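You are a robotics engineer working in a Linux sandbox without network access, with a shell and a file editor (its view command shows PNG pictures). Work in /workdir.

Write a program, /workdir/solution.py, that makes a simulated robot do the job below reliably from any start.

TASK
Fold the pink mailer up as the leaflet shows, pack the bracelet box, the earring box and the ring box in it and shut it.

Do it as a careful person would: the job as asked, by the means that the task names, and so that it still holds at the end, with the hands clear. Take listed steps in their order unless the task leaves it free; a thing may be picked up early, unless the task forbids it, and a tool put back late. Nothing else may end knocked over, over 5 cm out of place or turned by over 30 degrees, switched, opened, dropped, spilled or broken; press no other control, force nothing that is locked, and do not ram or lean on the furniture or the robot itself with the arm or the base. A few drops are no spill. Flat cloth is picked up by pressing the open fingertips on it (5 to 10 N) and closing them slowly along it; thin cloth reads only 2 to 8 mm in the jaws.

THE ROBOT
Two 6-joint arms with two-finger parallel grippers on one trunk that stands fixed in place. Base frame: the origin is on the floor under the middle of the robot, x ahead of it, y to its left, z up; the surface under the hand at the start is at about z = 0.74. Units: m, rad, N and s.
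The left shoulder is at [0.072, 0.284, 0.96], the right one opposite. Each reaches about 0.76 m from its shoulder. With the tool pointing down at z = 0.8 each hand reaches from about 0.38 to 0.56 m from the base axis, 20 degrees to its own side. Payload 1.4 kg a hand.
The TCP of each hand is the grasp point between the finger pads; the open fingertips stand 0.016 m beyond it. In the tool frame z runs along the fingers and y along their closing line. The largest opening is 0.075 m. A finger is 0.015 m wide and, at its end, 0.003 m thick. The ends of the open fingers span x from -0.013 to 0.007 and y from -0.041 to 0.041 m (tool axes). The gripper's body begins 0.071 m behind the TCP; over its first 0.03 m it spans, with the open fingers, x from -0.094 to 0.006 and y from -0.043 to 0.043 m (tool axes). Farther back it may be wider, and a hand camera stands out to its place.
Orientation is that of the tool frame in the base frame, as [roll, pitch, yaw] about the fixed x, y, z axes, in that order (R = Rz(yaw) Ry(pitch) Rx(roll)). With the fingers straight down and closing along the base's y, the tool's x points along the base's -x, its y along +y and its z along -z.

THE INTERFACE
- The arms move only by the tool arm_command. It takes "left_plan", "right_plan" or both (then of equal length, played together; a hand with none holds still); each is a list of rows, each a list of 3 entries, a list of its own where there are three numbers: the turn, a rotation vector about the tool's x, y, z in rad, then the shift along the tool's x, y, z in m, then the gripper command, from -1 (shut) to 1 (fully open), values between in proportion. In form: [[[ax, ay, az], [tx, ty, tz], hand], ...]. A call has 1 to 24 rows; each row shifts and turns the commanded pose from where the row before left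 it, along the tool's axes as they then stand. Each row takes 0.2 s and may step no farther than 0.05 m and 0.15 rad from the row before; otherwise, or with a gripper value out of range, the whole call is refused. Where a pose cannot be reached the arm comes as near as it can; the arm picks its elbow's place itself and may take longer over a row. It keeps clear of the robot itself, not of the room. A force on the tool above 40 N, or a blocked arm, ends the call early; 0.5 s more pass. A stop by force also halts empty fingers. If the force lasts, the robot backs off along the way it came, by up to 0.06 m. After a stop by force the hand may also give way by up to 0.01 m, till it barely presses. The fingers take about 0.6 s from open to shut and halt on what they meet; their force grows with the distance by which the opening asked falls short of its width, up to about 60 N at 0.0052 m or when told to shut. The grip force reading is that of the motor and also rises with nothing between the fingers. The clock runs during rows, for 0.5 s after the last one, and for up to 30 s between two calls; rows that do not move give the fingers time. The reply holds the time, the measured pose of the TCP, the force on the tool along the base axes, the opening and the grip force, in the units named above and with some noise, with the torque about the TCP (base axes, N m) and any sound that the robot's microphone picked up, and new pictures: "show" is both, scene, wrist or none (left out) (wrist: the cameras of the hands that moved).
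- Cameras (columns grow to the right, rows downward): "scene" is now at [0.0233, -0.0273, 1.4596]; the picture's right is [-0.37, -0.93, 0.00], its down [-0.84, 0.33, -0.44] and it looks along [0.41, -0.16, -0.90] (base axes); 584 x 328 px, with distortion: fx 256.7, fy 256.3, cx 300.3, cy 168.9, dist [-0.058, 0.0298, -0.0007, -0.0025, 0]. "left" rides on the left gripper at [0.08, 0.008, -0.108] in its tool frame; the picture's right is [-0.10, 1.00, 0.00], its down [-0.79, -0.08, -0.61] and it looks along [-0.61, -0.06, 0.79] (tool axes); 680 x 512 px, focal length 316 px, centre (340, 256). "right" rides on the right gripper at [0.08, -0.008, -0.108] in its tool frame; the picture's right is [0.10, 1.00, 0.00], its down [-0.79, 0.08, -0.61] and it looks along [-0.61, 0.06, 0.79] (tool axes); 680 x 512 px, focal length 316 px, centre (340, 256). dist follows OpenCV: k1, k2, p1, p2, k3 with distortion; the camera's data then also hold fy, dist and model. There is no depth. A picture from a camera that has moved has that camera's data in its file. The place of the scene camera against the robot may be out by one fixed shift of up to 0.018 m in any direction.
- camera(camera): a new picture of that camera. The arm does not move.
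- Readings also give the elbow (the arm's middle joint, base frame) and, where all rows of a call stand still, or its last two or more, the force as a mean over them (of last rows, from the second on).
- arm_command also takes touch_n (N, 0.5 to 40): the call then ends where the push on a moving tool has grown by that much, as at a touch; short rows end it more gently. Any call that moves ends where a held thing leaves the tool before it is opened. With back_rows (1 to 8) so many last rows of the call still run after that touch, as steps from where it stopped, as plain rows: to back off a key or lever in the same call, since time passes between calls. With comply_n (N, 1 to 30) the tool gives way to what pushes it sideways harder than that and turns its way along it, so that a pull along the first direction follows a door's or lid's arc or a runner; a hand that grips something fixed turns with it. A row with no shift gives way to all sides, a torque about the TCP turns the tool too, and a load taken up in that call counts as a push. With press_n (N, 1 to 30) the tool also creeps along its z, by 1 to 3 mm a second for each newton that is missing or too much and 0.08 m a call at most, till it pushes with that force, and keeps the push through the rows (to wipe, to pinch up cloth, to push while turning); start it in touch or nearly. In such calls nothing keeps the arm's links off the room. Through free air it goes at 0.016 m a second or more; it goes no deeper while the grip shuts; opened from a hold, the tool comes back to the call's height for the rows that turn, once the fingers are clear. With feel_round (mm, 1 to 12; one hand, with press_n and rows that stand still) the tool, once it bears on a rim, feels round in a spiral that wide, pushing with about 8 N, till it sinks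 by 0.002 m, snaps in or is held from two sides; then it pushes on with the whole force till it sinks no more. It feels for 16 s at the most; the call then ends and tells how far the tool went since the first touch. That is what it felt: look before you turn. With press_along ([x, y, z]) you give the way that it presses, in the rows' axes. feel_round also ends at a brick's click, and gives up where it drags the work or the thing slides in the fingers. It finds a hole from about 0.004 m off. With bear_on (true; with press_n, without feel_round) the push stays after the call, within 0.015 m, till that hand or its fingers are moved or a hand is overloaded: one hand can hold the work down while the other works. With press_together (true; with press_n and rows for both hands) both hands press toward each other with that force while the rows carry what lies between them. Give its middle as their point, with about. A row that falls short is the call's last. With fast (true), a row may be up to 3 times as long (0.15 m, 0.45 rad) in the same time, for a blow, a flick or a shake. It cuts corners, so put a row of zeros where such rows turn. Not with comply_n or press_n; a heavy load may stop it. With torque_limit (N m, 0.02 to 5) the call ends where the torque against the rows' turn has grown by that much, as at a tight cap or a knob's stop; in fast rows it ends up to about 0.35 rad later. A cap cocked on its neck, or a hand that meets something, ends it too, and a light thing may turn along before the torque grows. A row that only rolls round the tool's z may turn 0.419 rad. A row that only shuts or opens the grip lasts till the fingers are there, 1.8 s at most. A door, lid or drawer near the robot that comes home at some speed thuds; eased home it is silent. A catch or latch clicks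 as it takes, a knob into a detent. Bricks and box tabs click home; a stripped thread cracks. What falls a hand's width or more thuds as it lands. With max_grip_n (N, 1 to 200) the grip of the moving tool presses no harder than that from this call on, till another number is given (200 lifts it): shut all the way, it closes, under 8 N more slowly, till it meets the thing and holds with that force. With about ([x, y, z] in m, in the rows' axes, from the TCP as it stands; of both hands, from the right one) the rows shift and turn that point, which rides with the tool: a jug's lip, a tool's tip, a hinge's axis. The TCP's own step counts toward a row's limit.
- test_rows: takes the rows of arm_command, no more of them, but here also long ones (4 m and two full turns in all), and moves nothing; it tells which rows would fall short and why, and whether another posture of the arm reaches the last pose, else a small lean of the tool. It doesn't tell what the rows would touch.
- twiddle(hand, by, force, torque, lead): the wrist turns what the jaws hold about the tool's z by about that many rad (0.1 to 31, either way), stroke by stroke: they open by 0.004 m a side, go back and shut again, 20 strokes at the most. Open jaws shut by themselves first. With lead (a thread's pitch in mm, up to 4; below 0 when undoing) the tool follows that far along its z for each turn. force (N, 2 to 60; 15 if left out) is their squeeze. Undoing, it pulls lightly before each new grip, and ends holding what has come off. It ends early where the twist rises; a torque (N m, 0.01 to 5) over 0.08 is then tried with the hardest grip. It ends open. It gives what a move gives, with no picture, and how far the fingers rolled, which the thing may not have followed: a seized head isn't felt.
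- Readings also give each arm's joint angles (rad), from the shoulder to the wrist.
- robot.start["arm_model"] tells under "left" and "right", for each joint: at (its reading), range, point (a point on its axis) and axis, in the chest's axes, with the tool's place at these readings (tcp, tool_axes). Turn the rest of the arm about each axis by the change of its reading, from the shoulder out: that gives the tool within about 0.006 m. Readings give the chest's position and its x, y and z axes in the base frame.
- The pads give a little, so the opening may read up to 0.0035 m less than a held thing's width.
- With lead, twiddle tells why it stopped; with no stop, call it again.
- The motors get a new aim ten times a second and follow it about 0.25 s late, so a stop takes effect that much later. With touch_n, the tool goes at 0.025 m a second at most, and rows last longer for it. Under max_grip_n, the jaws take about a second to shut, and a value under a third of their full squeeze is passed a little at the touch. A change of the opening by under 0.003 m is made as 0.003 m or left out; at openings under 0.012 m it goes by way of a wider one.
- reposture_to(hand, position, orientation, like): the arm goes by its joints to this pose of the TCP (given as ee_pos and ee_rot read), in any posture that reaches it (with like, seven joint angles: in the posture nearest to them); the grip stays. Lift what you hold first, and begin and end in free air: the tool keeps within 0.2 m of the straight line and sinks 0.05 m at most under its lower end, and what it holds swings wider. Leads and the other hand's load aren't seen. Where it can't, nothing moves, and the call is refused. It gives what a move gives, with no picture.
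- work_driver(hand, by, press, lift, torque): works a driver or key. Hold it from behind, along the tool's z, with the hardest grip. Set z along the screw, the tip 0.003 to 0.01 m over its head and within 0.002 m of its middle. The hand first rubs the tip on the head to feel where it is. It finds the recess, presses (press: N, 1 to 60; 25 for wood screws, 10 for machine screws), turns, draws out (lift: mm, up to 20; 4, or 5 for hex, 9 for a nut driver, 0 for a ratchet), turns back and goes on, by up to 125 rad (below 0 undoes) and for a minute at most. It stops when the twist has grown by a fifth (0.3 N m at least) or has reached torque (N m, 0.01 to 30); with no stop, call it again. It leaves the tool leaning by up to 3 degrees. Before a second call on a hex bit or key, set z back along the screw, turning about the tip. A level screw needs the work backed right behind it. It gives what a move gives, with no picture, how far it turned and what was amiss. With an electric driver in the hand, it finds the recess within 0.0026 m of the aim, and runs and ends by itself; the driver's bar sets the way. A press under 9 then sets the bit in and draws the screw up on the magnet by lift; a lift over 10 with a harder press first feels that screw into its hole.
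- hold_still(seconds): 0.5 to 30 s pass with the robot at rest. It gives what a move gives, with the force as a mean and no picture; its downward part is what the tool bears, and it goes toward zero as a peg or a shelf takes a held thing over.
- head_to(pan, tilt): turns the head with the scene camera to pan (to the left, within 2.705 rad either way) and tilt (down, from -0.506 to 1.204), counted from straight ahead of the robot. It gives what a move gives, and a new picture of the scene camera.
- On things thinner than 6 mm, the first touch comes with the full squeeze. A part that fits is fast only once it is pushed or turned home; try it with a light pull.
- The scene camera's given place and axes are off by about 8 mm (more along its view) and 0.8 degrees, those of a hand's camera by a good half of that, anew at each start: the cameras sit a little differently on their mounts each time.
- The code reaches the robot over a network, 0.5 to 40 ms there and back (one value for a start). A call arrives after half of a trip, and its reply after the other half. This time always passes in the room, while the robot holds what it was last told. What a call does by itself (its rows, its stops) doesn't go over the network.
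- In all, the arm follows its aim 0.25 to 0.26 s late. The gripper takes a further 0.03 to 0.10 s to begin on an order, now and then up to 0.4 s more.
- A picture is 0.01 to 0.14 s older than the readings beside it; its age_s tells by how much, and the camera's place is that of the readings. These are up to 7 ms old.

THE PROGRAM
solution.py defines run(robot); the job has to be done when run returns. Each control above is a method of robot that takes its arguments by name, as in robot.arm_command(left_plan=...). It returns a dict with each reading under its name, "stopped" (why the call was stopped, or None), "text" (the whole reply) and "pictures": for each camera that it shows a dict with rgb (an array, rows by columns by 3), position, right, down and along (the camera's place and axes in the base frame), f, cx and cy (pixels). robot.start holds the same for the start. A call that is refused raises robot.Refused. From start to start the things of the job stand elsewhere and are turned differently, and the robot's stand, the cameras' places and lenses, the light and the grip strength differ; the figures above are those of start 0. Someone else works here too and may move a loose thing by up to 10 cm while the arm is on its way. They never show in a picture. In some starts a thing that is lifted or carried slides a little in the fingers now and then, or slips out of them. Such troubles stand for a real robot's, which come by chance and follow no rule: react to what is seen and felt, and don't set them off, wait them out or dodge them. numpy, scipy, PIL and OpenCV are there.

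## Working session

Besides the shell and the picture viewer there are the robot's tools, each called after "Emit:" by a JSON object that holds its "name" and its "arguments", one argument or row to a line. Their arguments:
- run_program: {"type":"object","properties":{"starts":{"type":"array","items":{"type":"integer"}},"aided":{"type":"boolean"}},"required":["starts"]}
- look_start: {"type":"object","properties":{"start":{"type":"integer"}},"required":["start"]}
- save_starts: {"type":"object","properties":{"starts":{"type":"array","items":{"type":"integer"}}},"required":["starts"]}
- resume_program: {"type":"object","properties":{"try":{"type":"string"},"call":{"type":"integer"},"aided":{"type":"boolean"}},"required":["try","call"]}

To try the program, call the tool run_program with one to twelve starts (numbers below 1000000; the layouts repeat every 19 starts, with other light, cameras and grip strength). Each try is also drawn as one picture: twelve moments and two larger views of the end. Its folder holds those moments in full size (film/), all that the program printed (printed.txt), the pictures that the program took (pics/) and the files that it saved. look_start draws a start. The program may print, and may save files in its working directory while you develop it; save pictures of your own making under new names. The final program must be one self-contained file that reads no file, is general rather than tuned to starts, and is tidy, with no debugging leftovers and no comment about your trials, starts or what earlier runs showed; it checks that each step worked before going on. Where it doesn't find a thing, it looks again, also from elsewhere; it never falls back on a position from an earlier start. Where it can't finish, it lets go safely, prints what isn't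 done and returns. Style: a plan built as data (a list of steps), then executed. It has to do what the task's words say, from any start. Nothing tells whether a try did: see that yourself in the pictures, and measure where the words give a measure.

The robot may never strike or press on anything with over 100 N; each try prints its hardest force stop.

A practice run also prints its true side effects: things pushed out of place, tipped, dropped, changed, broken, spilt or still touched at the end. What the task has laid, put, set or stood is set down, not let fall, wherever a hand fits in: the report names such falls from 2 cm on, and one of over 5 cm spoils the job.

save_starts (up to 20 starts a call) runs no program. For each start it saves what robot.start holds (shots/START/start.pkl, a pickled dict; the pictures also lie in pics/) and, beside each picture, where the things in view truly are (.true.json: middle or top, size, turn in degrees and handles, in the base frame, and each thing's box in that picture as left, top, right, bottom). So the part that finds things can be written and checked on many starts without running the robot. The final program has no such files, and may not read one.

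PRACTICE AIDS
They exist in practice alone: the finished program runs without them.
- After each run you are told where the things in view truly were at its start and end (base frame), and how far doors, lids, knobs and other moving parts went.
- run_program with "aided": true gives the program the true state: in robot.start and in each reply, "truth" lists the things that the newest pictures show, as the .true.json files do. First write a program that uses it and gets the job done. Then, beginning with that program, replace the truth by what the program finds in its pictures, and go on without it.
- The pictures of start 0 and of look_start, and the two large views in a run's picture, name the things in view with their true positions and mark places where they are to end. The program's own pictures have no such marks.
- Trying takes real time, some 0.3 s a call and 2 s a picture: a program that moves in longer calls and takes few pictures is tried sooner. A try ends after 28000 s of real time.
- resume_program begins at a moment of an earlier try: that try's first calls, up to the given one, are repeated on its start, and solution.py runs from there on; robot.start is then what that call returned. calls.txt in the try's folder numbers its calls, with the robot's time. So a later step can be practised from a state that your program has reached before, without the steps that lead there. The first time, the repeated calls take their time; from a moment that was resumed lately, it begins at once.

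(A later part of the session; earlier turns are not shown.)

```bash
cd /workdir && cat src/e_plan.py
```

```text
# ---------------------------------------------------------------- getting one's bearings

SIGHTS = (((0, 60, 150), 0, 0, 0), ((20, 120, 110), 40, -10, 0), ((-40, 60, 130), 10, -25, -70),
          ((-10, 30, 130), 0, 0, -30), ((-20, 60, 120), 25, -5, 70), ((-30, 80, 100), 30, -30, 10))
FIXED = (0.01, 0.01, 0.01)


def calibrate(rig, arm):
    """Look at the flat blank from several sides to learn where the hand and its camera truly are."""
    mailer, s, sights = rig.mailer, arm.sign, []
    blank = mailer.pose
    frame = on_table(min(380, blank.at[0] + 40), blank.at[1] / 3, 0)
    for (x, y, z), tilt, lean, roll in SIGHTS:
        spot = Spot((x, s * y, z), ry(lean) @ rx(-s * tilt) @ rz(s * roll) @ DOWN, opening=WIDE)
        view, = rig.views(rig.go(arm, spot, WAIT, frame=frame, show='wrist'))
        mailer.search(view, 0.2, 90, np.arange(-9, 10, 3))
        view.pose, view.doubt, mailer.pose = blank @ mailer.pose.inverse() @ view.pose, np.repeat((30, 6), 3), blank
        covariance = mailer.refine([view], (25, 15, 8, 5, 3, 2, 2), place_doubt=FIXED)[-6:, -6:]
        shown, missing = mailer.agreement([view])
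        if shown > 2 * missing + 20:
            tips = view.fingertips(view.project(fingertips(arm.width), arm.mount))
            sights.append(Sight(view, arm.read, arm.joints, arm.width, covariance, tips))
            arm.calibrate(sights)
    rig.go(arm, Spot((250, s * 380, 220), DOWN, opening=WIDE), frame=BASE, step=40)
    if len(sights) < 4:
        raise Trouble(f'the {arm.side} camera did not make out the blank')


def get_bearings(rig):
    """Find the blank, calibrate the arms and the cameras against it, and map the table."""
    mailer = rig.mailer
    rig.call('head_to', pan=0.0, tilt=1.11)
    mailer.refine([rig.find(mailer)], (15, 8, 4, 3))
    for arm in rig.arms:
        arm.errors = np.zeros_like(arm.errors)
        calibrate(rig, arm)
    scene = rig.look_from(*VANTAGES[0])[0]
    shown, missing = mailer.agreement([scene], slack=5)
    if missing > shown / 2:
        raise Trouble('the mailer was moved meanwhile')

    shift = np.r_[(10, 0) - (rig.left.errors[6:8] + rig.right.errors[6:8]) / 2, 0]
    mailer.pose = Pose(shift) @ mailer.pose
    for arm in rig.arms:
        arm.errors[6:9] += shift
        arm.aim = None
    given, scene.pose, scene.doubt = scene.pose, Pose(shift) @ scene.pose, np.repeat((10, 1), 3)
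    mailer.refine([scene], (8, 5, 3, 3), place_doubt=FIXED)
    rig.scene_mount = rig.scene_mount @ given.inverse() @ scene.pose

    views = rig.look_from(*VANTAGES[0]) + rig.look_from(*VANTAGES[1])
    for box in rig.boxes.values():
        if not any(box.search(view, SURELY_THERE[box.name]) for view in views[::3]):
            rig.find(box)
    bare = np.max([view.from_above(view.like('table')) for view in views], 0) > 0.5
    bare |= distance_to([corners for thing in (mailer, *rig.boxes.values()) for corners in thing.outlines(thing.pose)]) < 20
    rig.bare_table = cv2.medianBlur(bare.astype(np.uint8), 7)
    rig.table_front = MAP[(rig.bare_table.mean(1) > 0.3).argmax(), 0, 0]


def distance_to(outlines):
    """How far each cell of the map lies from the nearest of some outlines."""
    free = np.ones(MAP.shape[:2], np.uint8)
    for corners in outlines:
        cv2.fillPoly(free, [np.rint((corners - MAP[0, 0])[:, 1::-1] / CELL).astype(np.int32)], 0)
    return CELL * cv2.distanceTransform(free, cv2.DIST_L2, 5)


# ---------------------------------------------------------------- where the work is done

# A place for the mailer, how far off it may be in x, y and yaw, and the room that it and the hands need there.
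Station = namedtuple('Station', 'x y yaw leeway room')
FLAT = Station(322, -30, -11, (15, 25, 6.5), [(-125, 290, -150, 150), (-65, 65, -245, 245), (55, 285, -272, -150)])
WALLS = Station(402, 0, 0, (22, 25, 7), [(-170, 160, -160, 160), (-65, 65, -235, 235), (-25, 100, -330, 330)])
FRONT = WALLS._replace(x=410, leeway=(14, 25, 7))
TRAY = Station(368, -22, 0, (12, 14, 3.5), [])


def place_of(rig, station):
    return on_table(max(station.x, min(rig.table_front + 105, 350)), station.y, station.yaw)


def has_arrived(rig, station):
    gaps = rig.mailer.pose.change_to(place_of(rig, station))[[0, 1, 5]]
    return all(np.abs(gaps) / station.leeway <= 1 + rig.attempt / 3)


def has_lip(rig, side):
    return rig.mailer.angles[f'{side} inner wall'] >= 13


def towing_arm(rig, station):
    """The arm that can best take hold of the mailer and pull it to a station."""
    def merit(arm):
        here, wing = rig.mailer.pose, rig.mailer.angles[f'{arm.side} lid wing']
        ease = min(arm.comfort(pinch_spot(arm.sign, *INNER_WALL), here), flap_grip(rig, arm, place_of(rig, station))[0])
        pull = arm.sign * (station.y - here.at[1]) / 20
        return ease + pull + 15 * has_lip(rig, arm.side) + 100 * rig.latched(arm.side) - 50 * (wing > 45)

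    return max(rig.arms, key=merit)


def slide(rig, station):
    arm = towing_arm(rig, station)
    (slide_by_wall if rig.latched(arm.side) else slide_by_flap)(rig, arm, place_of(rig, station))


def patches(pose, rectangles):
    return [pose @ np.c_[sheet(*rectangle), np.zeros(4)] for rectangle in rectangles]


def room_needed(rig, station):
    """What the blank and the hands sweep on the way to a station, and while they work there."""
    here, goal = rig.mailer.pose, place_of(rig, station)
    if has_arrived(rig, station):
        return patches(here, station.room)
    s = towing_arm(rig, station).sign
    return patches(goal, station.room) + [outline for pose in (here, *glide(here, goal)) for outline in (
        *patches(pose, [(-30, 40, s * 150, s * 255)]), *rig.mailer.outlines(pose))]


def boxes_in_the_way(rig, station):
    distance = distance_to(room_needed(rig, station))
    return [box for box in rig.loose_boxes()
            if not box.pose or distance[distance_to(box.outlines(box.pose)[:1]) == 0].min() < 8]


def clear_the_way(rig, station):
    for box in rig.loose_boxes():
        if not box.pose:
            rig.find(box)
    for box in boxes_in_the_way(rig, station):
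        park(rig, box, room_needed(rig, station) + patches(place_of(rig, WALLS), WALLS.room))
        rig.stand_by(*rig.arms)


# ---------------------------------------------------------------- the boxes

# A box's place in the mailer, the way the hand's camera points there, the hand's possible tilts toward that
# side, and the ways, counted from the box's length, in which the camera may point when the box is taken.
Slot = namedtuple('Slot', 'x y heading tilts quarters')
SLOTS = {'bracelet box': Slot(4, 0, 180, (28,), (0, 180)),
         'earring box': Slot(0, -44, -90, (10, -8), (90, 270)),
         'ring box': Slot(-6, 44, 90, (10, -8), (0, 90, 180, 270))}
Grip = namedtuple('Grip', 'ease arm frame tilt')


def on_box(tilt, height=0, opening=0):
    """The fingertips astride a box, in a frame at its foot whose x points to the hand's camera."""
    return Spot((0, 0, 4 + 6 * abs(sin(tilt)) + height), ry(tilt) @ rz(180) @ DOWN, TIP, opening)


def grip_frames(box):
    return [box.pose @ Pose(rot=rz(quarter)) for quarter in SLOTS[box.name].quarters]


def ease_at(arm, tilt, frame):
    return min(arm.comfort(on_box(tilt, height), frame) for height in (0, 100))


def best_grip(rig, box, tilts, goal):
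    """The arm and the grip that are most at ease both where the box lies and at its goal."""
    grips = [Grip(min(ease_at(arm, tilt, frame), ease_at(arm, tilt, goal)), arm, frame, tilt)
             for arm, frame, tilt in product(rig.arms, grip_frames(box), tilts)]
    return max(grips, key=lambda grip: min(grip.ease, 25) + grip.tilt / 10 + grip.arm.sign * box.pose.at[1] / 20)


def look_at(rig, arm, box, spot, frame):
    views = rig.views(rig.go(arm, spot, WAIT, frame=frame, show='wrist'))
    if not box.search(views[0], SURELY_THERE[box.name], 130):
        box.pose = None
        raise Trouble(f'the {box.name} is not where it was')
    box.settle(views)
    box.refine(views, (3, 2, 2))


def pick_up(rig, box, grip):
    """Come down on a box, looking on the way as it may be moved meanwhile, and grip it."""
    _, arm, frame, tilt = grip
    width, height = BOXES[box.name][SLOTS[box.name].quarters[0] == 0], 100
    for _ in range(6):
        look_at(rig, arm, box, on_box(tilt, height, width + 20), frame)
        before, frame = frame, min(grip_frames(box), key=lambda other: abs(frame.change_to(other)[5]))
        if height < 50 and before.near(frame, 8, 8):
            break
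        height = 35 if before.near(frame, 40, 45) else 100
    rig.go(arm, on_box(tilt, 22, width + 20), on_box(tilt, 0, width + 20), WAIT, frame=frame, step=12)
    rig.go(arm, on_box(tilt), WAIT, WAIT, WAIT, frame=frame, max_grip_n=22)
    if abs(arm.width - width + 1) > 5:
        raise Trouble(f'the fingers missed the {box.name}')
    return frame, width


def move_box(rig, box, grip, goal, way):
    """Carry a box along a way of frames and heights, lower it there and set it down at a goal close by."""
    _, arm, _, tilt = grip
    frame, width = pick_up(rig, box, grip)
    rig.go(arm, *[Spot(place @ on_box(tilt, height).at, place.rot @ on_box(tilt).rot)
                  for place, height in [(frame, 28), *way]], WAIT, frame=Pose(), step=20, carrying=True)
    if arm.width < width - 8:
        raise Trouble(f'the {box.name} slipped from the fingers')
    free, over = arm.force[2], way[-1][0]
    for place, height in (over, 12), (over, 4), (goal, 2), (goal, -1):
        rig.go(arm, on_box(tilt, height), WAIT, frame=place, step=6, carrying=True)
        if arm.force[2] > free + 10:
            break
    rig.go(arm, on_box(tilt, height, width + 7), WAIT, WAIT, on_box(tilt, 30, width + 7), frame=place, step=10,
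           max_grip_n=200)
    box.pose = on_table(*goal.at[:2], 0)
    look_at(rig, arm, box, on_box(tilt, 90, width + 7), goal)


def park(rig, box, keep_clear):
    """Put a box down on the nearest bare piece of table that is out of the way and well within reach."""
    others = [other.outlines(other.pose)[0] for other in rig.loose_boxes() if other is not box]
    room = np.minimum(distance_to(keep_clear + others) - 12, CELL * cv2.distanceTransform(rig.bare_table, cv2.DIST_L2, 5))
    free = (room > np.hypot(*BOXES[box.name][:2]) / 2 + 12) & (MAP[..., 0] < 520)
    places = MAP[::6, ::6][free[::6, ::6]]
    for x, y, _ in sorted(places, key=lambda place: np.linalg.norm(place - box.pose.at)):
        arm = rig.left if y > 0 else rig.right
        for goal in [on_table(x, y, arm.sign * heading) for heading in (180, 135)]:
            if max(ease_at(arm, tilt, goal) for tilt in SLOTS[box.name].tilts) > 12:
                grip = best_grip(rig, box, (10, -15), goal)
                if grip.ease > 2:
                    return move_box(rig, box, grip, goal, [(goal, 28)])
    raise Trouble(f'there is no free place for the {box.name}')


def pack(rig, name):
    box, slot, mailer = rig.boxes[name], SLOTS[name], rig.mailer.pose
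    if not box.pose:
        rig.find(box)

    def place(x, y):
        return mailer @ Pose((x, y, CARD), rz(slot.heading))

    goal, over = place(slot.x, slot.y), place(slot.x, slot.y + 7 * np.sign(slot.y))
    if best_grip(rig, box, slot.tilts, goal).ease < 2:
        park(rig, box, patches(mailer, WALLS.room))
    beside = place(-10, 170 * np.sign((mailer.inverse() @ box.pose.at)[1]))
    move_box(rig, box, best_grip(rig, box, slot.tilts, goal), goal, [(beside, 28), (beside, 74), (over, 74), (over, 26)])
    x, y, _ = (mailer.inverse() @ box.outlines(box.pose)[0]).T
    if x.min() > -52 and x.max() < 60 and np.abs(y).max() < 78:
        rig.packed.add(name)


# ---------------------------------------------------------------- the plan

# What is done, how to tell that it is done, the creases it should leave changed, and what has to hold before.
Step = namedtuple('Step', 'name action done result needs', defaults=({}, ()))
TRIES = 4


def fold(name, action, crease, least, result, needs):
    """A step that is done once a crease rests at some angle at least."""
    return Step(name, action, lambda rig: rig.mailer.angles[crease] >= least, result, needs)


def at(station):
    """The steps that get the mailer to a station, with room around it."""
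    def side(rig):
        return towing_arm(rig, station).side

    clear = Step('move the boxes out of the way', partial(clear_the_way, station=station),
                 lambda rig: not station.room or not boxes_in_the_way(rig, station))
    lip = Step('lift an edge to pull by', lambda rig: lift_inner_wall(rig, side(rig)),
               lambda rig: has_lip(rig, side(rig)), {'left inner wall': 0, 'right inner wall': 0}, [clear])
    return [clear, Step('slide the mailer into place', partial(slide, station=station),
                        partial(has_arrived, station=station), {}, [lip, clear]), clear]


def make_plan():
    lips = {side: Step(f'lift the edge of the {side} inner wall', partial(lift_inner_wall, side=side),
                       partial(has_lip, side=side), {f'{side} inner wall': 18}) for side in SIDES}
    wing = fold('lift the edge of the right wing', lift_wing, 'right lid wing', 14, {'right lid wing': 16}, at(FLAT))
    ears = {side: [fold(f'fold the {side} {end} ear in', partial(action, side=side), f'{side} {end} ear', 72,
                        {f'{side} {end} ear': 85}, at(WALLS))
                   for end, action in (('back', fold_back_ear), ('front', fold_front_ear))] for side in SIDES}
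    return [
        Step('find the mailer and the boxes', get_bearings, lambda rig: rig.table_front),
        *[lip._replace(needs=at(FLAT)) for lip in lips.values()],
        fold('crease the front wall', crease_front_wall, 'front wall', 14, {'front wall': 22}, [wing, *at(FLAT)]),
        fold('raise the back wall', raise_back_wall, 'back wall', 62,
             {'back wall': 78, 'lid': -16, 'left back ear': -6, 'right back ear': -6}, at(FLAT)),
        fold('raise the front wall', raise_front_wall, 'front wall', 72, {'front wall': 83}, at(FRONT)),
        *ears['right'], *ears['left'],
        *[Step(f'roll the {side} side wall over and latch it', partial(roll_side, side=side),
               partial(Rig.latched, side=side), finished_side(side), [*ears[side], lips[side], *at(WALLS)])
          for side in ('right', 'left')],
        *[Step(f'pack the {name}', partial(pack, name=name), lambda rig, name=name: name in rig.packed, {}, at(TRAY))
          for name in BOXES],
        fold('fold the right wing', crease_right_wing, 'right lid wing', 82, {'right lid wing': 92}, at(TRAY)),
        fold('fold the tuck flap', crease_tuck_flap, 'tuck flap', 40, {'tuck flap': 58}, at(TRAY)),
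        fold('fold the left wing and shut the lid', shut_lid, 'lid', 84,
             {'lid': 90, 'tuck flap': 90, 'left lid wing': 90, 'right lid wing': 90}, at(TRAY))]


def carry_out(rig, step):
    """Try a step till the pictures show that it is done."""
    for attempt in range(TRIES + 1):
        rig.attempt = attempt
        if step.done(rig):
            return
        if attempt == TRIES:
            raise Trouble(f'could not {step.name}')
        for earlier in step.needs:
            carry_out(rig, earlier)
        rig.attempt = attempt
        if step.done(rig):
            return
        try:
            step.action(rig)
        except Trouble as trouble:
            print(f'Trying to {step.name}: {trouble}')
            rig.let_go()
        if rig.table_front:
            rig.survey(step.result)


def run(robot):
    rig, plan = Rig(robot), make_plan()
    for index, step in enumerate(plan):
        try:
            carry_out(rig, step)
        except Trouble as trouble:
            rig.let_go()
            print(f'Stopped: {trouble}. Not done: ' + '; '.join(step.name for step in plan[index:]))
            return
    print('The mailer is folded, packed and shut.')
```

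```bash
cd /workdir && cat src/a_geometry.py && cat dev/sv.sh dev/lg.py dev/build.py dev/h_real.py
```

```text
"""Fold the pink mailer, pack the three jewellery boxes in it and shut it.

Lengths are in mm, angles in degrees and forces in N. In the mailer's frame x points
from the front wall to the lid, y to the left and z up from the table.
"""
import re
from collections import namedtuple
from contextlib import contextmanager
from functools import partial
from itertools import product, zip_longest

import cv2
import numpy as np
from scipy.optimize import least_squares
from scipy.spatial.transform import Rotation

TABLE = 740.0
CARD = 3.0
UP = np.array([0.0, 0.0, 1.0])
DOWN = np.diag([-1.0, 1.0, -1.0])
SIDES = {'left': 1, 'right': -1}


class Trouble(Exception):
    """A step could not be finished."""


# ---------------------------------------------------------------- geometry

def vec(*values):
    return np.array(values, float)


def unit(v):
    return v / (np.linalg.norm(v, axis=-1, keepdims=True) + 1e-12)


def sin(degrees):
    return np.sin(np.radians(degrees))


def cos(degrees):
    return np.cos(np.radians(degrees))


def tan(degrees):
    return np.tan(np.radians(degrees))


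def ramp(x, table):
    """The value at x of the broken line through a table {x: value}."""
    return float(np.interp(x, list(table), list(table.values())))


def series(first, last, step):
    """Evenly spaced values after first, up to last."""
    return np.linspace(first, last, max(1, round(abs(last - first) / step)) + 1)[1:]


def turn(axis, degrees):
    """Rotation matrix about a unit axis."""
    x, y, z = axis
    k = np.array([[0, -z, y], [z, 0, -x], [-y, x, 0]], float)
    return np.eye(3) + sin(degrees) * k + (1 - cos(degrees)) * k @ k


rx, ry, rz = (partial(turn, axis) for axis in np.eye(3))


def exp_rot(v):
    """Rotation matrix of a rotation vector."""
    return turn(unit(v), np.linalg.norm(v))


def log_rot(rot):
    """Rotation vector of a rotation matrix."""
    return np.degrees(Rotation.from_matrix(rot).as_rotvec())


class Pose:
    """A rigid frame: its origin and its axes."""

    def __init__(self, at=(0, 0, 0), rot=np.eye(3)):
        self.at, self.rot = np.array(at, float), rot

    def __matmul__(self, other):
        if isinstance(other, Pose):
            return Pose(self.at + self.rot @ other.at, self.rot @ other.rot)
        return np.asarray(other, float) @ self.rot.T + self.at

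    @property
    def yaw(self):
        return np.degrees(np.arctan2(self.rot[1, 0], self.rot[0, 0]))

    def inverse(self):
        return Pose(-self.rot.T @ self.at, self.rot.T)

    def nudged(self, change):
        return Pose(self.at + change[:3], exp_rot(change[3:]) @ self.rot)

    def change_to(self, other):
        return np.r_[other.at - self.at, log_rot(other.rot @ self.rot.T)]

    def near(self, other, distance, angle):
        change = self.change_to(other)
        return np.linalg.norm(change[:3]) <= distance and np.linalg.norm(change[3:]) <= angle


def on_table(x, y, yaw):
    return Pose((x, y, TABLE), rz(yaw))


#!/bin/bash
# sv.sh run : steps of a run, one line each
for f in /workdir/runs/$1*/dev.txt; do echo "== $f"; python3 - $f "${2:-0}" "${3:-9999}" <<'PY'
import sys,re
out=[];prev=set()
for l in open(sys.argv[1]):
    l=l.rstrip()
    if re.match(r' *\d+s #',l): out.append(re.sub(r'the |edge of |into place|\(try 0\)|out of |wall|mailer ','',l.strip()))
    elif l.startswith('   survey'):
        m=re.search(r'M (\S+) err \[(.*?)\](.*)',l)
        if not m: out[-1]+=l;continue
        t=set(m[3].split())-{'|'};k=lambda s:re.match(r'(\w+=)?(-?\d+)?',s)
        new=[x for x in sorted(t) if not any(k(x)[1] and k(x)[1]==k(y)[1] and abs(int(k(x)[2])-int(k(y)[2]))<4 for y in prev)];prev=t
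        out[-1]+=' > %s %s%s'%(m[1],' '.join(new),' err '+m[2] if max(abs(float(x)) for x in m[2].split())>2.5 else '')
    elif re.search('TROUBLE|STOPPED|FAILED|^end|Error|OFF',l): out[-1]+=' !'+l.strip()[:70]
print('\n'.join(o for o in out if int(sys.argv[2])<=int(re.search(r'#(\d+)',o)[1])<=int(sys.argv[3])))
PY
done
#!/usr/bin/env python3
# lg.py run first last : truth per call
import sys,glob,pickle,build
exec(build.source()+open('/workdir/dev/truth.py').read())
L=pickle.load(open(sorted(glob.glob('/workdir/runs/'+sys.argv[1]+'*'))[-1]+'/log.pkl','rb'))
for l in L:
    if int(sys.argv[2])<=l['n']<=int(sys.argv[3]):
        M=true_mailer(l);print(l['n'],l['by'],M and xyy(M),fmt(true_angles(l)),l['cams'])
#!/usr/bin/env python3
# build.py final | aided [run=NNN call=N] [LAST=..] [RESCUE=..] : write solution.py
import sys,glob,pickle,base64,py_compile,re,zlib
def source(): return ''.join(open(f).read() for f in sorted(glob.glob('/workdir/src/?_*.py')))
if __name__=='__main__':
    s=source();kw=dict(a.split('=',1) for a in sys.argv[2:])
    if sys.argv[1]!='final':
        state=None
        if 'run' in kw:
            d=sorted(glob.glob('/workdir/runs/'+kw.pop('run')+'*'))[-1];S=pickle.load(open(d+'/states.pkl','rb'));c=int(kw.pop('call'));state=next(x for x in S if x['call']==c)
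            if 'index' in kw: state['index']=int(kw.pop('index'))
            print(d.split('/')[-1],state['call'],state['index'])
        s+='\nSTATE=%r\n'%(state and base64.b64encode(zlib.compress(pickle.dumps(state))))+open('/workdir/dev/truth.py').read()+open('/workdir/dev/h_real.py').read().replace('base64.b64decode(STATE)','__import__("zlib").decompress(base64.b64decode(STATE))')
        s+=''.join('%s=%s\n'%x for x in kw.items())
    open('/workdir/solution.py','w').write(s);py_compile.compile('/workdir/solution.py',doraise=True)
# ---- aided harness
LAST=99;RESCUE=True
OUT=open('dev.txt','w');LOG=[];STATES=[]
def say(*a): print(*a,file=OUT,flush=True)
STD=('time_s','_ee_','_wrist_force','_torque','_width','_grip_force','_joint angles','_elbow','chest','head pan','joints allow','still pressing','stops so far','mean force')
def extra(o): return ' | '.join(l[:110] for l in o['text'].split('\n') if not any(s in l.split(':')[0] for s in STD))
def plain(v):
    if isinstance(v,Pose): return ('Pose',v.at,v.rot)
    if type(v) is tuple: return ('tuple',*map(plain,v))
    return v
def alive(v):
    if type(v) is tuple: return Pose(v[1],v[2]) if v[0]=='Pose' else tuple(map(alive,v[1:]))
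    return v
def caller():
    f=sys._getframe(2)
    while f.f_code.co_name in('go','move','call','dwell','resync','bear','overbend','<listcomp>','load','stand_by','look_from'): f=f.f_back
    return f.f_code.co_name
def safe(f):
    def g(*a,**k):
        try: return f(*a,**k)
        except Exception: say(traceback.format_exc())
    return g
class Dev(Rig):
    n=0;frame=Pose();truth={};o={};index=0;time=0;A={}
    def state(s,full=True):
        return dict(call=s.n,index=s.index,arms=[{k:plain(v) for k,v in a.__dict__.items()} for a in s.arms],things={t.name:(plain(t.pose),dict(t.angles)) for t in(s.mailer,*s.boxes.values())},
            rig={k:plain(set(v) if isinstance(v,set) else v) for k,v in ((k,getattr(s,k)) for k in('scene_mount','table_front','loose','packed','clicks','frame')+('bare_table',)*full)})
    def restore(s,d):
        s.n=d['call'];s.index=d['index']
        for a,x in zip(s.arms,d['arms']): a.__dict__.update({k:alive(v) for k,v in x.items()})
        for t in(s.mailer,*s.boxes.values()): t.pose,t.angles=alive(d['things'][t.name][0]),d['things'][t.name][1]
        s.__dict__.update({k:alive(v) for k,v in d['rig'].items()})
    def call(s,name,**k):
        o=super().call(name,**k);s.n+=1;s.time=o.get('time_s',s.time)
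        if o.get('pictures') and o.get('truth'): s.o=o;s.A={**s.A,**true_angles(o)}
        d={a:b for a,b in o.items() if a not in('pictures','arm_model')};d.update(n=s.n,name=name,by=caller(),cams=list(o.get('pictures') or()))
        if d['cams']: d['state']=s.state(False)
        LOG.append(d);M=s.mailer.pose or BASE;arms=[a for a in s.arms if a.side+'_plan' in k or k.get('hand')==a.side]
        say('    %d %.0fs %s %s'%(s.n,s.time,d['by'],name[:4] if name!='arm_command' else ''),*['%s(%s) F(%s) w%.0f'%(a.side[0],I(M.inverse()@(a.pose@TIP)),I(a.force),a.width) for a in arms],'+'.join(c[0] for c in d['cams']),extra(o),'::',(lambda T:xyy(T) if T else '')(true_mailer(o)),fmt({n:a for n,a in true_angles(o).items() if abs(a-s.mailer.angles[n])>4}))
        return o
    @safe
    def compare(s,tag,rescue=True):
        T=true_mailer(s.o);now=true_angles(s.o)
        if T is None: return say('  ',tag,'M',xyy(s.mailer.pose),fmt(s.mailer.angles))
        e=(s.frame@T).change_to(s.mailer.pose)[[0,1,5]];bad={n:a for n,a in now.items() if abs(a-s.mailer.angles[n])>10}
        say('  ',tag,'#%d'%s.n,'M',xyy(T),'err',e,' '.join('%s=%.0f%s'%(short(n),a,'%+.0f'%(s.mailer.angles[n]-a) if abs(s.mailer.angles[n]-a)>2.5 else '') for n,a in sorted(now.items()) if max(abs(a),abs(s.mailer.angles[n]))>2.5),'| '+fmt({n:a for n,a in s.mailer.angles.items() if n not in now and n in s.loose}),'OFF'*bool(bad or np.abs(e).max()>6))
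        if rescue and RESCUE:
            if np.abs(e).max()>6: s.mailer.pose=s.frame@T
            s.mailer.angles.update(bad)
    @safe
    def boxes_off(s,boxes):
        for b in boxes:
            T=true_box(s.o,b.name)
            if T is None or b.pose is None: say('     ',b.name,b.pose and xyy(b.pose),T and xyy(T));continue
            e=(s.frame@T).change_to(b.pose)[[0,1,5]];e[2]=(e[2]+45)%90-45
            if len(boxes)==1 or np.abs(e[:2]).max()>14: say('     ',b.name,xyy(T),'in mailer',xyy((true_mailer(s.o) or BASE).inverse()@T),'err',e)
    def survey(s,expected=None):
        t=time.process_time()
        try: views=super().survey(expected)
        except Trouble as x:
            say('   SURVEY FAILED',x)
            if not(RESCUE and true_mailer(s.o)): raise
            views=None
        s.compare('survey %.0fs'%(time.process_time()-t));s.boxes_off(s.loose_boxes());s.save();return views
    def approach(s,arm,spot): super().approach(arm,spot);s.compare('approach')
    @safe
    def save(s):
        STATES.append(s.state());pickle.dump(STATES,open('states.pkl','wb'));pickle.dump(LOG,open('log.pkl','wb'))
_look_at=look_at
def look_at(rig,arm,box,spot,frame):
    try: _look_at(rig,arm,box,spot,frame)
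    finally: rig.boxes_off([box])
def logged(step):
    def action(rig):
        say('%4.0fs #%d [%d] %s (try %d)'%(rig.time,rig.n,rig.index,step.name,rig.attempt))
        try: step.action(rig)
        except Trouble as t: say('   TROUBLE',t);raise
        if step.action is get_bearings:
            T=true_mailer(rig.o)
            if T: rig.frame=rig.mailer.pose@T.inverse();say('   frame',T.change_to(rig.mailer.pose)[[0,1,5]])
            say('   front',rig.table_front,'L',rig.left.errors,'R',rig.right.errors)
    return step._replace(action=action,needs=[logged(x) for x in step.needs])
def run(robot):
    rig=Dev(robot)
    if STATE: rig.restore(pickle.loads(base64.b64decode(STATE)))
    first=rig.index
    try:
        for rig.index,step in enumerate(make_plan()):
            if first<=rig.index<=LAST: carry_out(rig,logged(step))
        print('done')
    except Trouble as t: say('STOPPED',t);print('STOPPED',t);rig.let_go()
    except Exception: say(traceback.format_exc());print('CRASH',traceback.format_exc()[-300:])
    rig.save();say('end %.0fs'%rig.time)
```

```bash
cd /workdir && cat src/b_vision.py
```

```text
# ---------------------------------------------------------------- pictures

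ANY = (-9, -8, 8, 9)
COLOURS = {  # soft ranges of lightness, warmth and pinkness, counted from the table's
    'table': ((-1.0, -0.7, 8, 9), (-0.22, -0.12, 0.35, 0.5), (-0.25, -0.15, 0.12, 0.22)),
    'mailer': (ANY, (-0.38, -0.22, 8, 9), (0.1, 0.36, 8, 9)),
    'bracelet box': ((-0.9, -0.6, 8, 9), (-0.42, -0.3, -0.14, -0.05), (-0.2, -0.1, 0.2, 0.3)),
    'earring box': (ANY, (-9, -8, -0.65, -0.3), (-9, -8, -0.4, -0.15)),
    'ring box': (ANY, (-9, -8, -0.3, -0.15), (0.2, 0.5, 8, 9))}
CELL = 2.5
MAP = np.moveaxis(np.mgrid[100:800:CELL, -640:640:CELL, TABLE:TABLE + 1], 0, -1)[:, :, 0]


def given_pose(picture):
    axes = np.c_[picture['right'], picture['down'], picture['along']]
    return Pose(1000 * np.array(picture['position']), Rotation.from_matrix(axes).as_matrix())


def sample(image, pixels):
    """An image's values at a two-dimensional array of pixels; NaN outside it."""
    pixels = np.clip(pixels, -9, 9999).astype(np.float32)
    return cv2.remap(image, pixels[..., 0], pixels[..., 1], cv2.INTER_LINEAR, borderValue=np.nan)


class View:
    """A picture, the pose of its camera and how far that pose may be off (mm, degrees)."""

    def __init__(self, picture, pose, doubt):
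        self.pose, self.doubt = pose, np.repeat(doubt, 3)
        self.focal = vec(picture['f'], picture.get('fy', picture['f']))
        self.centre = vec(picture['cx'], picture['cy']) - 0.5
        self.dist = np.array(picture.get('dist', np.zeros(5)), float)
        blurred = cv2.GaussianBlur(np.asarray(picture['rgb'], np.float32), (0, 0), 0.6)
        red, green, blue = cv2.split(np.log(blurred + 6))
        tones = (red + green + blue) / 3, red - blue, red + blue - 2 * green
        spots = self.project(MAP[64:200:3, 76:436:3])
        light, warm, pink = samples = np.array([sample(tone, spots) for tone in tones])
        wood = (light > 4.2) & (warm > 0.1) & (pink < 0.1)
        table = np.median(samples[:, wood], 1) if wood.sum() > 30 else (5.0, 0.35, -0.09)
        self.tones = [tone - np.float32(level) for tone, level in zip(tones, table)]
        self.likeness = {}

    def like(self, name):
        """How much each pixel has the colour of a thing, from 0 to 1."""
        if name not in self.likeness:
            parts = [np.interp(tone, span, (0, 1, 1, 0)) for tone, span in zip(self.tones, COLOURS[name])]
            self.likeness[name] = np.prod(parts, 0).astype(np.float32)
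        return self.likeness[name]

    def project(self, points, pose=None):
        pose = pose or self.pose
        seen = (points - pose.at) @ pose.rot
        x, y = np.moveaxis(seen[..., :2] / np.maximum(seen[..., 2:], 1.0), -1, 0)
        k1, k2, p1, p2, k3 = self.dist
        r = np.minimum(x * x + y * y, 3.0)
        s = 1 + k1 * r + k2 * r ** 2 + k3 * r ** 3
        return self.centre + self.focal * np.stack([x * s + 2 * p1 * x * y + p2 * (r + 2 * x * x),
                                                    y * s + 2 * p2 * x * y + p1 * (r + 2 * y * y)], -1)

    def from_above(self, image, height=0.0):
        """An image of this view laid out on the map, at a height above the table."""
        return np.nan_to_num(sample(image, self.project(MAP + height * UP)))

    def pixels(self, length, at):
        """How many pixels a length at some place spans."""
        return max(2, round(length * self.focal[0] / np.linalg.norm(at - self.pose.at)))

    def fingertips(self, expected):
        """The pixels of the two fingertips, which are dark and point up the picture."""
        tips = []
        for u, v in expected.astype(int) - 30:
            patch = cv2.resize(np.exp(self.tones[0][v:v + 60, u:u + 60]), None, fx=4, fy=4,
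                               interpolation=cv2.INTER_CUBIC)
            dark = patch < np.percentile(patch, (3, 65)).mean()
            _, labels, stats, _ = cv2.connectedComponentsWithStats(dark.astype(np.uint8))
            rows, columns = np.nonzero(labels == 1 + stats[1:, cv2.CC_STAT_AREA].argmax())
            tips.append((u + (columns[rows < rows.min() + 10].mean() + 0.5) / 4 - 0.5, v + rows.min() / 4 - 0.5))
        return np.array(tips)


# ---------------------------------------------------------------- things made of panels

Panel = namedtuple('Panel', 'parent crease way outline')
Edges = namedtuple('Edges', 'points pixels normals owners open spans')


def sheet(x0, x1, y0, y1):
    return [(x0, y0), (x1, y0), (x1, y1), (x0, y1)]


def mirrored(half):
    return half + [(x, -y) for x, y in half[::-1]]


def mailer_panels():
    """Each panel's parent, a point of its crease, the way it points and its outline, all when flat."""
    ear = [(59.3, 89.8), (114.7, 89.8), (112.7, 117), (99, 141.5), (62, 141.5), (59.3, 138.5)]
    wing = [(120, 81.7), (219.7, 81.7), (201.6, 133.3), (165.8, 133.2), (153.6, 126.1), (140.4, 116.5),
            (129.3, 105.7), (122.2, 94.4)]
    tuck = [(227.4, 77), (261.3, 77), (270.6, 73.6), (277.1, 67.7), (281.1, 58.6)]
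    inner = [(53.7, 161), (50.7, 218.8), (40, 218.8), (39, 221.5), (19, 221.5), (18, 218.8)]
    panels = {'base': Panel(None, (0, 0), (1, 0), sheet(-56.6, 56.6, -93.3, 93.3)),
              'front wall': Panel('base', (-56.6, 0), (-1, 0), sheet(-116.8, -56.6, -89.8, 89.8)),
              'back wall': Panel('base', (56.6, 0), (1, 0), sheet(56.6, 117.5, -89.8, 89.8)),
              'lid': Panel('back wall', (117.5, 0), (1, 0), sheet(117.5, 227.4, -81.7, 81.7)),
              'tuck flap': Panel('lid', (227.4, 0), (1, 0), mirrored(tuck))}
    for side, s in SIDES.items():
        for name, parent, (x0, y0), outline in (
                ('front ear', 'front wall', (-87, 89.8), [(-x, y) for x, y in ear]),
                ('back ear', 'back wall', (87, 89.8), ear),
                ('lid wing', 'lid', (170, 81.7), wing),
                ('outer wall', 'base', (0, 93.3), sheet(-57.4, 57.4, 93.3, 154.3)),
                ('wall top', f'{side} outer wall', (0, 154.3), sheet(-53.7, 53.7, 154.3, 161)),
                ('inner wall', f'{side} wall top', (0, 161), inner + [(-x, y) for x, y in inner[::-1]])):
            panels[f'{side} {name}'] = Panel(parent, (x0, s * y0), (0, s), [(x, s * y) for x, y in outline])
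    return panels


def box_panels(length, width, height):
    x, y = length / 2, width / 2
    return {'top': Panel(None, (0, 0), (1, 0), sheet(-x, x, -y, y)),
            'far': Panel('top', (x, 0), (1, 0), sheet(x, x + height, -y, y)),
            'near': Panel('top', (-x, 0), (-1, 0), sheet(-x - height, -x, -y, y)),
            'left': Panel('top', (0, y), (0, 1), sheet(-x, x, y, y + height)),
            'right': Panel('top', (0, -y), (0, -1), sheet(-x, x, -y - height, -y))}


class Thing:
    """Flat panels joined by creases: where they lie, how they are folded, and how to see both."""

    RASTER = 320

    def __init__(self, name, panels, level, thickness, angle=0.0):
        self.name, self.panels, self.level, self.thickness = name, panels, level, thickness
        self.names = list(panels)
        self.pose, self.angles = None, dict.fromkeys(self.names[1:], angle)
        self.labels = np.full((2 * self.RASTER, 2 * self.RASTER), -1, np.int16)
        self.carries = np.eye(len(panels), dtype=bool)
        rim = []
        for index, panel in enumerate(panels.values()):
            outline = np.array(panel.outline, float)
            cv2.fillPoly(self.labels, [np.rint(outline + self.RASTER).astype(np.int32)], index)
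            if panel.parent:
                self.carries[:, index] |= self.carries[:, self.names.index(panel.parent)]
            for a, b in zip(outline, np.roll(outline, -1, 0)):
                normal = unit(b - a)[::-1] * (1, -1)
                normal *= np.sign(normal @ (a - outline.mean(0)))
                count = round(np.linalg.norm(b - a) / 5)
                rim += [(*(a + (b - a) * (i + 0.5) / count), level, *normal, 0, index) for i in range(count)]
        rim = np.array(rim)
        self.rim, self.outward, self.owners = rim[:, :3], rim[:, 3:6], rim[:, 6].astype(int)

    def hinge(self, name):
        """A point of a panel's crease and the crease's axis, when flat."""
        (x, y), (dx, dy) = self.panels[name].crease, self.panels[name].way
        return vec(x, y, self.level), vec(dy, -dx, 0)

    def unfold(self, angles, pose=Pose()):
        """Each panel's pose for these crease angles."""
        poses = {}
        for name, panel in self.panels.items():
            point, axis = self.hinge(name)
            rot = turn(axis, angles.get(name, 0.0))
            poses[name] = poses.get(panel.parent, pose) @ Pose(point - rot @ point, rot)
        return poses

    def outlines(self, pose):
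        return [frame @ [(x, y, self.level) for x, y in self.panels[name].outline]
                for name, frame in self.unfold(self.angles, pose).items()]

    def search(self, view, least, radius=900, yaws=None):
        """Put the thing where its silhouette best covers its colour, if it fits better than least there."""
        own, small = view.like(self.name), self.name != 'mailer'
        ground = np.maximum(view.like('table'), small * view.like('mailer'))
        centre, eye, fits = self.pose.at if self.pose else vec(380, 0, TABLE), view.pose.at, []
        half = 36 if small else 150
        window = tuple(slice(max(0, int(middle - radius / CELL) - half), int(middle + radius / CELL) + half)
                       for middle in (centre - MAP[0, 0])[:2] / CELL)
        image, places = view.from_above(own - ground * (1 - own), self.level)[window], MAP[window]
        allowed = (np.linalg.norm(places - centre, axis=2) <= radius) & (places[..., 0] < 640)
        for yaw in np.arange(-90, 90, 6) if yaws is None else self.pose.yaw + yaws:
            inside = np.zeros((2 * half + 1, 2 * half + 1), np.uint8)
            for corners in self.outlines(Pose(centre, rz(yaw))):
                shadow = eye + (corners - eye) * (eye[2] - TABLE - self.level) / (eye[2] - corners[:, 2:])
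                cv2.fillPoly(inside, [np.rint((shadow - centre)[:, 1::-1] / CELL + half).astype(np.int32)], 1)
            ring = cv2.dilate(inside, np.ones((11, 11))) - inside
            within, around = (cv2.filter2D(image, -1, np.float32(mask / (mask.sum() + 1)),
                                           borderType=cv2.BORDER_CONSTANT) for mask in (inside, ring))
            fit = np.maximum(within, 0) * np.maximum(-around if small else 1 - around / 4, 0) * allowed
            fits.append((fit.max(), *places.reshape(-1, 3)[fit.argmax()][:2], yaw))
        fit, *place = max(fits)
        if fit > least:
            self.pose = on_table(*place)
        return fit > least

    def edges(self, view, frames):
        """The points of the panels' rims that should show as edges in a view."""
        rots, origins = np.array([f.rot for f in frames]), np.array([f.at for f in frames])
        eyes = ((view.pose.at - origins)[:, None] @ rots)[:, 0]
        faces = self.level + np.sign(eyes[:, 2] - self.level) * self.thickness / 2

        def placed(points):
            return (rots[self.owners] @ points[..., None])[..., 0] + origins[self.owners]

        def first_hit(points):
            rays = (points - view.pose.at) @ rots
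            depths = (faces - eyes[:, 2])[:, None] / (rays[..., 2] + 1e-9)
            hits = eyes[:, None, :2] + depths[..., None] * rays[..., :2]
            cells = np.clip(np.rint(hits) + self.RASTER, 0, 2 * self.RASTER - 1).astype(int)
            met = (self.labels[cells[..., 1], cells[..., 0]] == np.arange(len(frames))[:, None]) & (depths > 0)
            return np.where(met.any(0), np.where(met, depths, np.inf).argmin(0), -1)

        rim = np.c_[self.rim[:, :2], faces[self.owners]]
        points, inner = placed(rim), placed(rim - 2 * self.outward)
        behind, axes = first_hit(placed(rim + 6 * self.outward)), rots[:, :, 2]
        shown = ((first_hit(inner) == self.owners)
                 & (np.abs((unit(points - view.pose.at) * axes[self.owners]).sum(1)) > 0.15)
                 & ((behind < 0) | (np.abs((axes[behind] * axes[self.owners]).sum(1)) < 0.8)))
        pixels = view.project(points)
        along = view.project(placed(rim + np.cross(self.outward, UP))) - pixels
        normals = unit(along[:, ::-1] * (1, -1))
        normals *= np.sign(((pixels - view.project(inner)) * normals).sum(1))[:, None]
        spans = np.minimum(1, np.linalg.norm(along, axis=1))
        return Edges(*(values[shown] for values in (points, pixels, normals, self.owners, behind < 0, spans)))

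    def contrast(self, view, edges, reach):
        """How strong an edge shows at each offset within reach, and whether the place is in sight."""
        spots = edges.pixels[:, None] + np.arange(-reach - 6, reach + 7)[:, None] * edges.normals[:, None]
        own, table, light = (sample(image, spots) for image in (view.like(self.name), view.like('table'), view.tones[0]))

        def mean(values, first, last):
            return np.mean([values[:, 6 + j:7 + j + 2 * reach] for j in range(first, last + 1)], 0)

        inside = mean(own, -4, -2)
        fall = (mean(own, -2, -1) - mean(own, 1, 2)) * np.clip(2 * (inside - mean(own, 4, 6)), 0, 1) / 0.6
        shade = np.abs(mean(light, -2, -1) - mean(light, 1, 2)) * inside / 0.2
        covered = (mean(light, 4, 6) < -0.9) & (mean(own, 4, 6) < 0.5)
        strength = np.where(edges.open[:, None], fall, shade) * ~covered
        return np.nan_to_num(strength), np.maximum(inside, mean(table, -4, -2))[:, reach] > 0.5

    def agreement(self, views, below=None, slack=2.5):
        """How many edge points, of all panels or of those that a crease carries, show and how many don't."""
        frames, shown, missing = list(self.unfold(self.angles, self.pose).values()), 0.0, 0.0
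        for view in views:
            edges = self.edges(view, frames)
            if len(edges.points):
                strength, in_sight = self.contrast(view, edges, view.pixels(slack, self.pose.at))
                weights = edges.spans * in_sight * self.carries[self.names.index(below) if below else 0][edges.owners]
                match = np.clip(strength.max(1), 0, 1)
                shown, missing = shown + weights @ match, missing + weights @ (1 - match)
        return shown, missing

    def scan(self, views, name):
        """Set one crease to the angle at which the edges of the panels that it carries show best."""
        guess, scores = self.angles[name], []
        angles = [guess, *range(-24, 125, 4)]
        for self.angles[name] in angles:
            scores.append(np.subtract(*self.agreement(views, name, slack=4)) - 0.03 * abs(self.angles[name] - guess))
        self.angles[name] = angles[np.argmax(scores)]

    def settle(self, views):
        """Shift and turn the thing a little to where its edges show best."""
        start, scores = self.pose, []
        shifts = list(product(range(-12, 13, 3), range(-12, 13, 3), [0], [0], [0], (-8, 0, 8)))
        for shift in shifts:
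            self.pose = start.nudged(vec(*shift))
            scores.append(np.subtract(*self.agreement(views, slack=1.5)))
        self.pose = start.nudged(vec(*shifts[np.argmax(scores)]))

    def refine(self, views, reaches, doubts=None, place_doubt=(20, 20, 8)):
        """Fit the place, the creases in doubt and the views' poses to the edges; gives the covariance."""
        doubts = doubts or {}
        spreads = np.r_[place_doubt, list(doubts.values()), np.ravel([view.doubt for view in views])]
        first_view, total = 3 + len(doubts), np.zeros(len(spreads))
        for reach in reaches:
            frames = self.unfold(self.angles, self.pose)
            rows = [np.zeros((0, len(spreads) + 3))]
            for number, view in enumerate(views):
                edges, span = self.edges(view, list(frames.values())), view.pixels(reach, self.pose.at) + 1
                points = edges.points
                if not len(points):
                    continue
                found, offsets = strongest(self.contrast(view, edges, span)[0])
                pull = np.stack([((view.project(points + step) - edges.pixels) * edges.normals).sum(1)
                                 for step in np.eye(3)], 1)
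                slope = np.zeros((len(points), len(spreads)))
                slope[:, :3] = np.c_[pull[:, :2], np.radians(np.cross(points - self.pose.at, pull)[:, 2])]
                for column, name in enumerate(doubts, 3):
                    point, axis = self.hinge(name)
                    swing = np.cross(points - frames[name] @ point, pull) @ frames[name].rot @ axis
                    slope[:, column] = np.radians(swing) * self.carries[self.names.index(name)][edges.owners]
                column = first_view + 6 * number
                slope[:, column:column + 6] = -np.c_[pull, np.radians(np.cross(points - view.pose.at, pull))]
                trust = np.where(edges.open, 1.0, 0.3) * edges.spans
                rows.append(np.c_[offsets, trust, np.full(len(points), max(0.7, span / 4)), slope][found])
            rows = np.concatenate(rows)
            (gaps, trust, noise), slope, step = rows[:, :3].T, rows[:, 3:], np.zeros(len(spreads))
            for loose in (4, 2, 1, 1, 1):
                weights = trust / ((loose * noise) ** 2 + (gaps - slope @ step) ** 2)
                covariance = np.linalg.inv(slope.T * weights @ slope + np.diag(spreads ** -2.0))
                step = covariance @ (slope.T @ (weights * gaps) - total / spreads ** 2)
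            total += step
            self.pose = self.pose.nudged(vec(*step[:2], 0, 0, 0, step[2]))
            for name, change in zip(doubts, step[3:]):
                self.angles[name] += change
            for view, change in zip(views, step[first_view:].reshape(-1, 6)):
                view.pose = view.pose.nudged(change)
        return covariance


def strongest(strength):
    """For each row of edge strengths: whether it has a peak, and the peak's offset from the middle."""
    reach, rows = strength.shape[1] // 2, np.arange(len(strength))
    offsets = np.arange(-reach, reach + 1)
    best = (strength / (1 + (offsets / reach) ** 2 / 2)).argmax(1)
    a, b, c = (strength[rows, np.clip(best, 1, 2 * reach - 1) + j] for j in (-1, 0, 1))
    fraction = np.clip(0.5 * (a - c) / np.minimum(a - 2 * b + c, -1e-6), -0.7, 0.7)
    return (b > 0.4) & (np.abs(offsets[best]) < reach), offsets[best] + fraction
```

```bash
cd /workdir && dev/sv.sh 070 | cut -c1-220
```

```text
== /workdir/runs/070_start1/dev.txt
0s #0 [0] find and boxes  > 341,-65,-21 
58s #20 [1] move boxes way  > 341,-65,-21 
106s #45 [1] lift an edge to pull by  > 338,-65,-21 Li=15
136s #59 [1] slide   > 326,-34,-11 Li=19+3
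164s #70 [2] lift right inner   > 323,-37,-11 Ri=17
190s #81 [3] lift right wing  > 323,-35,-11 Rw=4
222s #94 [3] lift right wing (try 1) > 322,-34,-10 Rw=18
253s #107 [3] crease front   > 323,-35,-9 Rw=22 f=17
287s #118 [4] raise back   > 329,-36,-7 Rw=28
332s #131 [4] raise back  (try 1) > 334,-38,-6 Rw=33
380s #144 [4] raise back  (try 2) > 339,-40,-5 
428s #157 [4] slide   > 330,-32,-11 
460s #168 [4] raise back  (try 3) > 335,-34,-9  !STOPPED could not raise the back wall !end 503s
== /workdir/runs/070_start15/dev.txt
0s #0 [0] find and boxes  > 319,62,16 
57s #20 [1] move boxes way  > 319,62,16 
105s #45 [1] lift an edge to pull by  > 314,53,18 Ri=13
134s #58 [1] lift an edge to pull by (try 1) > 312,51,19 Ri=22
163s #71 [1] slide   > 306,-22,-10 
194s #82 [1] lift left inner   > 302,-19,-11 Li=15
220s #94 [3] lift right wing  > 302,-20,-10 Rw=19
249s #106 [3] crease front   > 303,-21,-10 f=17
282s #117 [4] raise back   !TROUBLE stopped in row 9 (left hand): the force on the tool passed its > 304,-22,-10 
304s #126 [4] raise back  (try 1) > 317,-22,-3 b=80 lid=-14
352s #139 [5] slide   > 399,-1,0 Li=19
383s #150 [5] raise front   > 410,-7,6 b=75 f=84
418s #160 [6] fold right back ear in  > 410,-7,6 Rbe=85
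456s #171 [7] fold right front ear in  > 410,-7,6 Rfe=86
496s #182 [8] fold left back ear in  > 410,-7,6 Lbe=85
534s #193 [9] fold left front ear in  > 410,-7,6 Lfe=85
573s #204 [10] roll right side  over and latch it  > 411,-8,7 Rbe=90 Rfe=90 Ri=97 Ro=90 Rt=82 Rw=15 b=86
652s #243 [11] roll left side  over and latch it  > 409,-7,7 Lbe=90 Li=98 Lo=90 Lt=81
710s #267 [12] slide   > 361,-21,0 Lfe=90
728s #271 [12] pack bracelet box  > 361,-20,0 
756s #284 [13] pack earring box  > 362,-20,0 
786s #297 [14] pack ring box  > 362,-20,0 Rfe=90
816s #310 [15] fold right wing  > 359,-18,0 Lbe=90 Rw=91
849s #319 [16] fold tuck flap  > 353,-17,-1 Rbe=90 f=89 tuck=64
874s #325 [17] fold left wing and shut lid    survey 6s M 365,-21,1 Lbe=90 Lfe=90 Li=100 Lo=90 Lt=80 Lw=68 Rbe=90 Rfe=90 Ri=100 Ro=90 Rt=80 Rw=68 b=91 f=92 lid=91 tuck=85 !end 957s
== /workdir/runs/070_start16/dev.txt
0s #0 [0] find and boxes  > 258,-134,14 
57s #20 [1] move boxes way  > 258,-134,14 
86s #33 [1] lift an edge to pull by  > 253,-143,15 Ri=19
112s #44 [1] slide   > 314,-30,-10 
145s #55 [1] lift left inner   > 310,-25,-12 Li=19
175s #69 [3] lift right wing  > 310,-25,-11 
198s #78 [3] lift right wing (try 1) > 307,-25,-10 Rw=15
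228s #90 [3] crease front   > 308,-26,-9 Rw=20 f=17
262s #101 [4] raise back   > 313,-27,-7 Rw=25 b=3 lid=-2
307s #114 [4] raise back  (try 1) > 317,-29,-7 
354s #127 [4] raise back  (try 2) !TROUBLE stopped in row 9 (left hand): the force on the tool passed its > 319,-31,-7 
380s #136 [4] raise back  (try 3) > 323,-33,-6  !STOPPED could not raise the back wall !end 428s
== /workdir/runs/070_start18/dev.txt
0s #0 [0] find and boxes  > 380,-184,-33 
58s #20 [1] lift an edge to pull by  !TROUBLE the left hand cannot reach > 380,-184,-33 
61s #21 [1] lift an edge to pull by (try 1) > 372,-184,-31 Ri=15
90s #32 [1] lift an edge to pull by (try 2) !TROUBLE the left hand cannot reach > 370,-186,-31 
123s #48 [1] lift an edge to pull by (try 3) !TROUBLE the left hand cannot reach > 373,-182,-30  !STOPPED could not lift an edge to pull by !end 148s
== /workdir/runs/070_start4/dev.txt
0s #0 [0] find and boxes  > 443,-67,-15 
58s #20 [1] move boxes way  > 443,-67,-15 
106s #45 [1] lift an edge to pull by  > 443,-66,-15 Li=6
130s #59 [1] lift an edge to pull by (try 1) > 444,-66,-15 Li=12
157s #73 [1] lift an edge to pull by (try 2) !TROUBLE stopped in row 1 (left hand): the force on the tool passed its > 445,-68,-17 Li=16
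193s #93 [1] slide   > 335,-38,-11 
224s #104 [2] lift right inner   > 330,-41,-10 Ri=16
249s #115 [3] lift right wing  > 327,-41,-9 Rw=16
279s #128 [3] crease front   > 308,-49,-21 Li=12 Rw=20
314s #139 [3] lift an edge to pull by  > 306,-46,-21 Li=23 f=3
343s #152 [3] slide   > 333,-35,-12 
372s #163 [3] crease front  (try 1) > 333,-35,-11 f=19
404s #174 [4] raise back   > 347,-37,-5 Lbe=-7 Rbe=-7 b=79 lid=-15
451s #187 [5] move boxes way  > 347,-37,-5 
485s #202 [5] slide   > 393,-10,-1 
512s #213 [5] raise front   > 404,-16,6 f=82
547s #223 [6] fold right back ear in  > 403,-16,5 Rbe=84
585s #234 [7] fold right front ear in  > 403,-16,5 Rfe=83
625s #245 [8] fold left back ear in  > 403,-16,5 Lbe=85
663s #256 [9] fold left front ear in  > 403,-16,6 Lfe=85
703s #267 [10] roll right side  over and latch it  !SURVEY FAILED the mailer cannot be made out > 281,-180,12 Lbe=-16 OFF Ri=71+22 Ro=53+36 Rt=37+53 Rw=16-16 b=75+7 err  30.5  27.4 -89.1
818s #309 [10] slide   !TROUBLE a hand fell short of its way !SURVEY FAILED the mailer cannot be made out > 324,-171,32 Lbe=21 Li=54 OFF b=70+35 err  77.5  -5.9 -36.1
883s #325 [10] slide  (try 1) !TROUBLE a hand fell short of its way > 355,-136,78 Lbe=100 Li=88 OFF Ro=42+4 b=78-10 lid=-34+11 err -16.2   8.3  -8.5
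919s #338 [10] slide  (try 2) !TROUBLE a hand fell short of its way > 445,-270,106 Lbe=83+3 Rt=42 b=72
938s #342 [10] move boxes way  > 448,-269,106 f=78
963s #355 [10] slide  (try 3) !TROUBLE the right hand cannot reach > 448,-269,106  !STOPPED could not slide the mailer into place !end 966s
== /workdir/runs/070_start6/dev.txt
0s #0 [0] find and boxes  > 369,-6,17 
57s #20 [1] move boxes way  > 369,-6,17 
105s #45 [1] lift an edge to pull by  > 362,-12,20 Ri=18
134s #59 [1] slide   > 344,-21,-11 
164s #70 [1] lift left inner   > 342,-18,-11 Li=18
192s #83 [3] lift right wing  > 339,-16,-11 Rw=3
223s #96 [3] lift right wing (try 1) > 339,-16,-10 Rw=20
253s #109 [3] crease front   > 339,-16,-10 f=18
287s #120 [4] raise back   > 346,-19,-7 Rw=28
332s #133 [4] raise back  (try 1) > 351,-21,-6 Rw=32
380s #146 [4] raise back  (try 2) > 355,-22,-5 
428s #159 [4] raise back  (try 3) > 359,-24,-4  !STOPPED could not raise the back wall !end 476s
```

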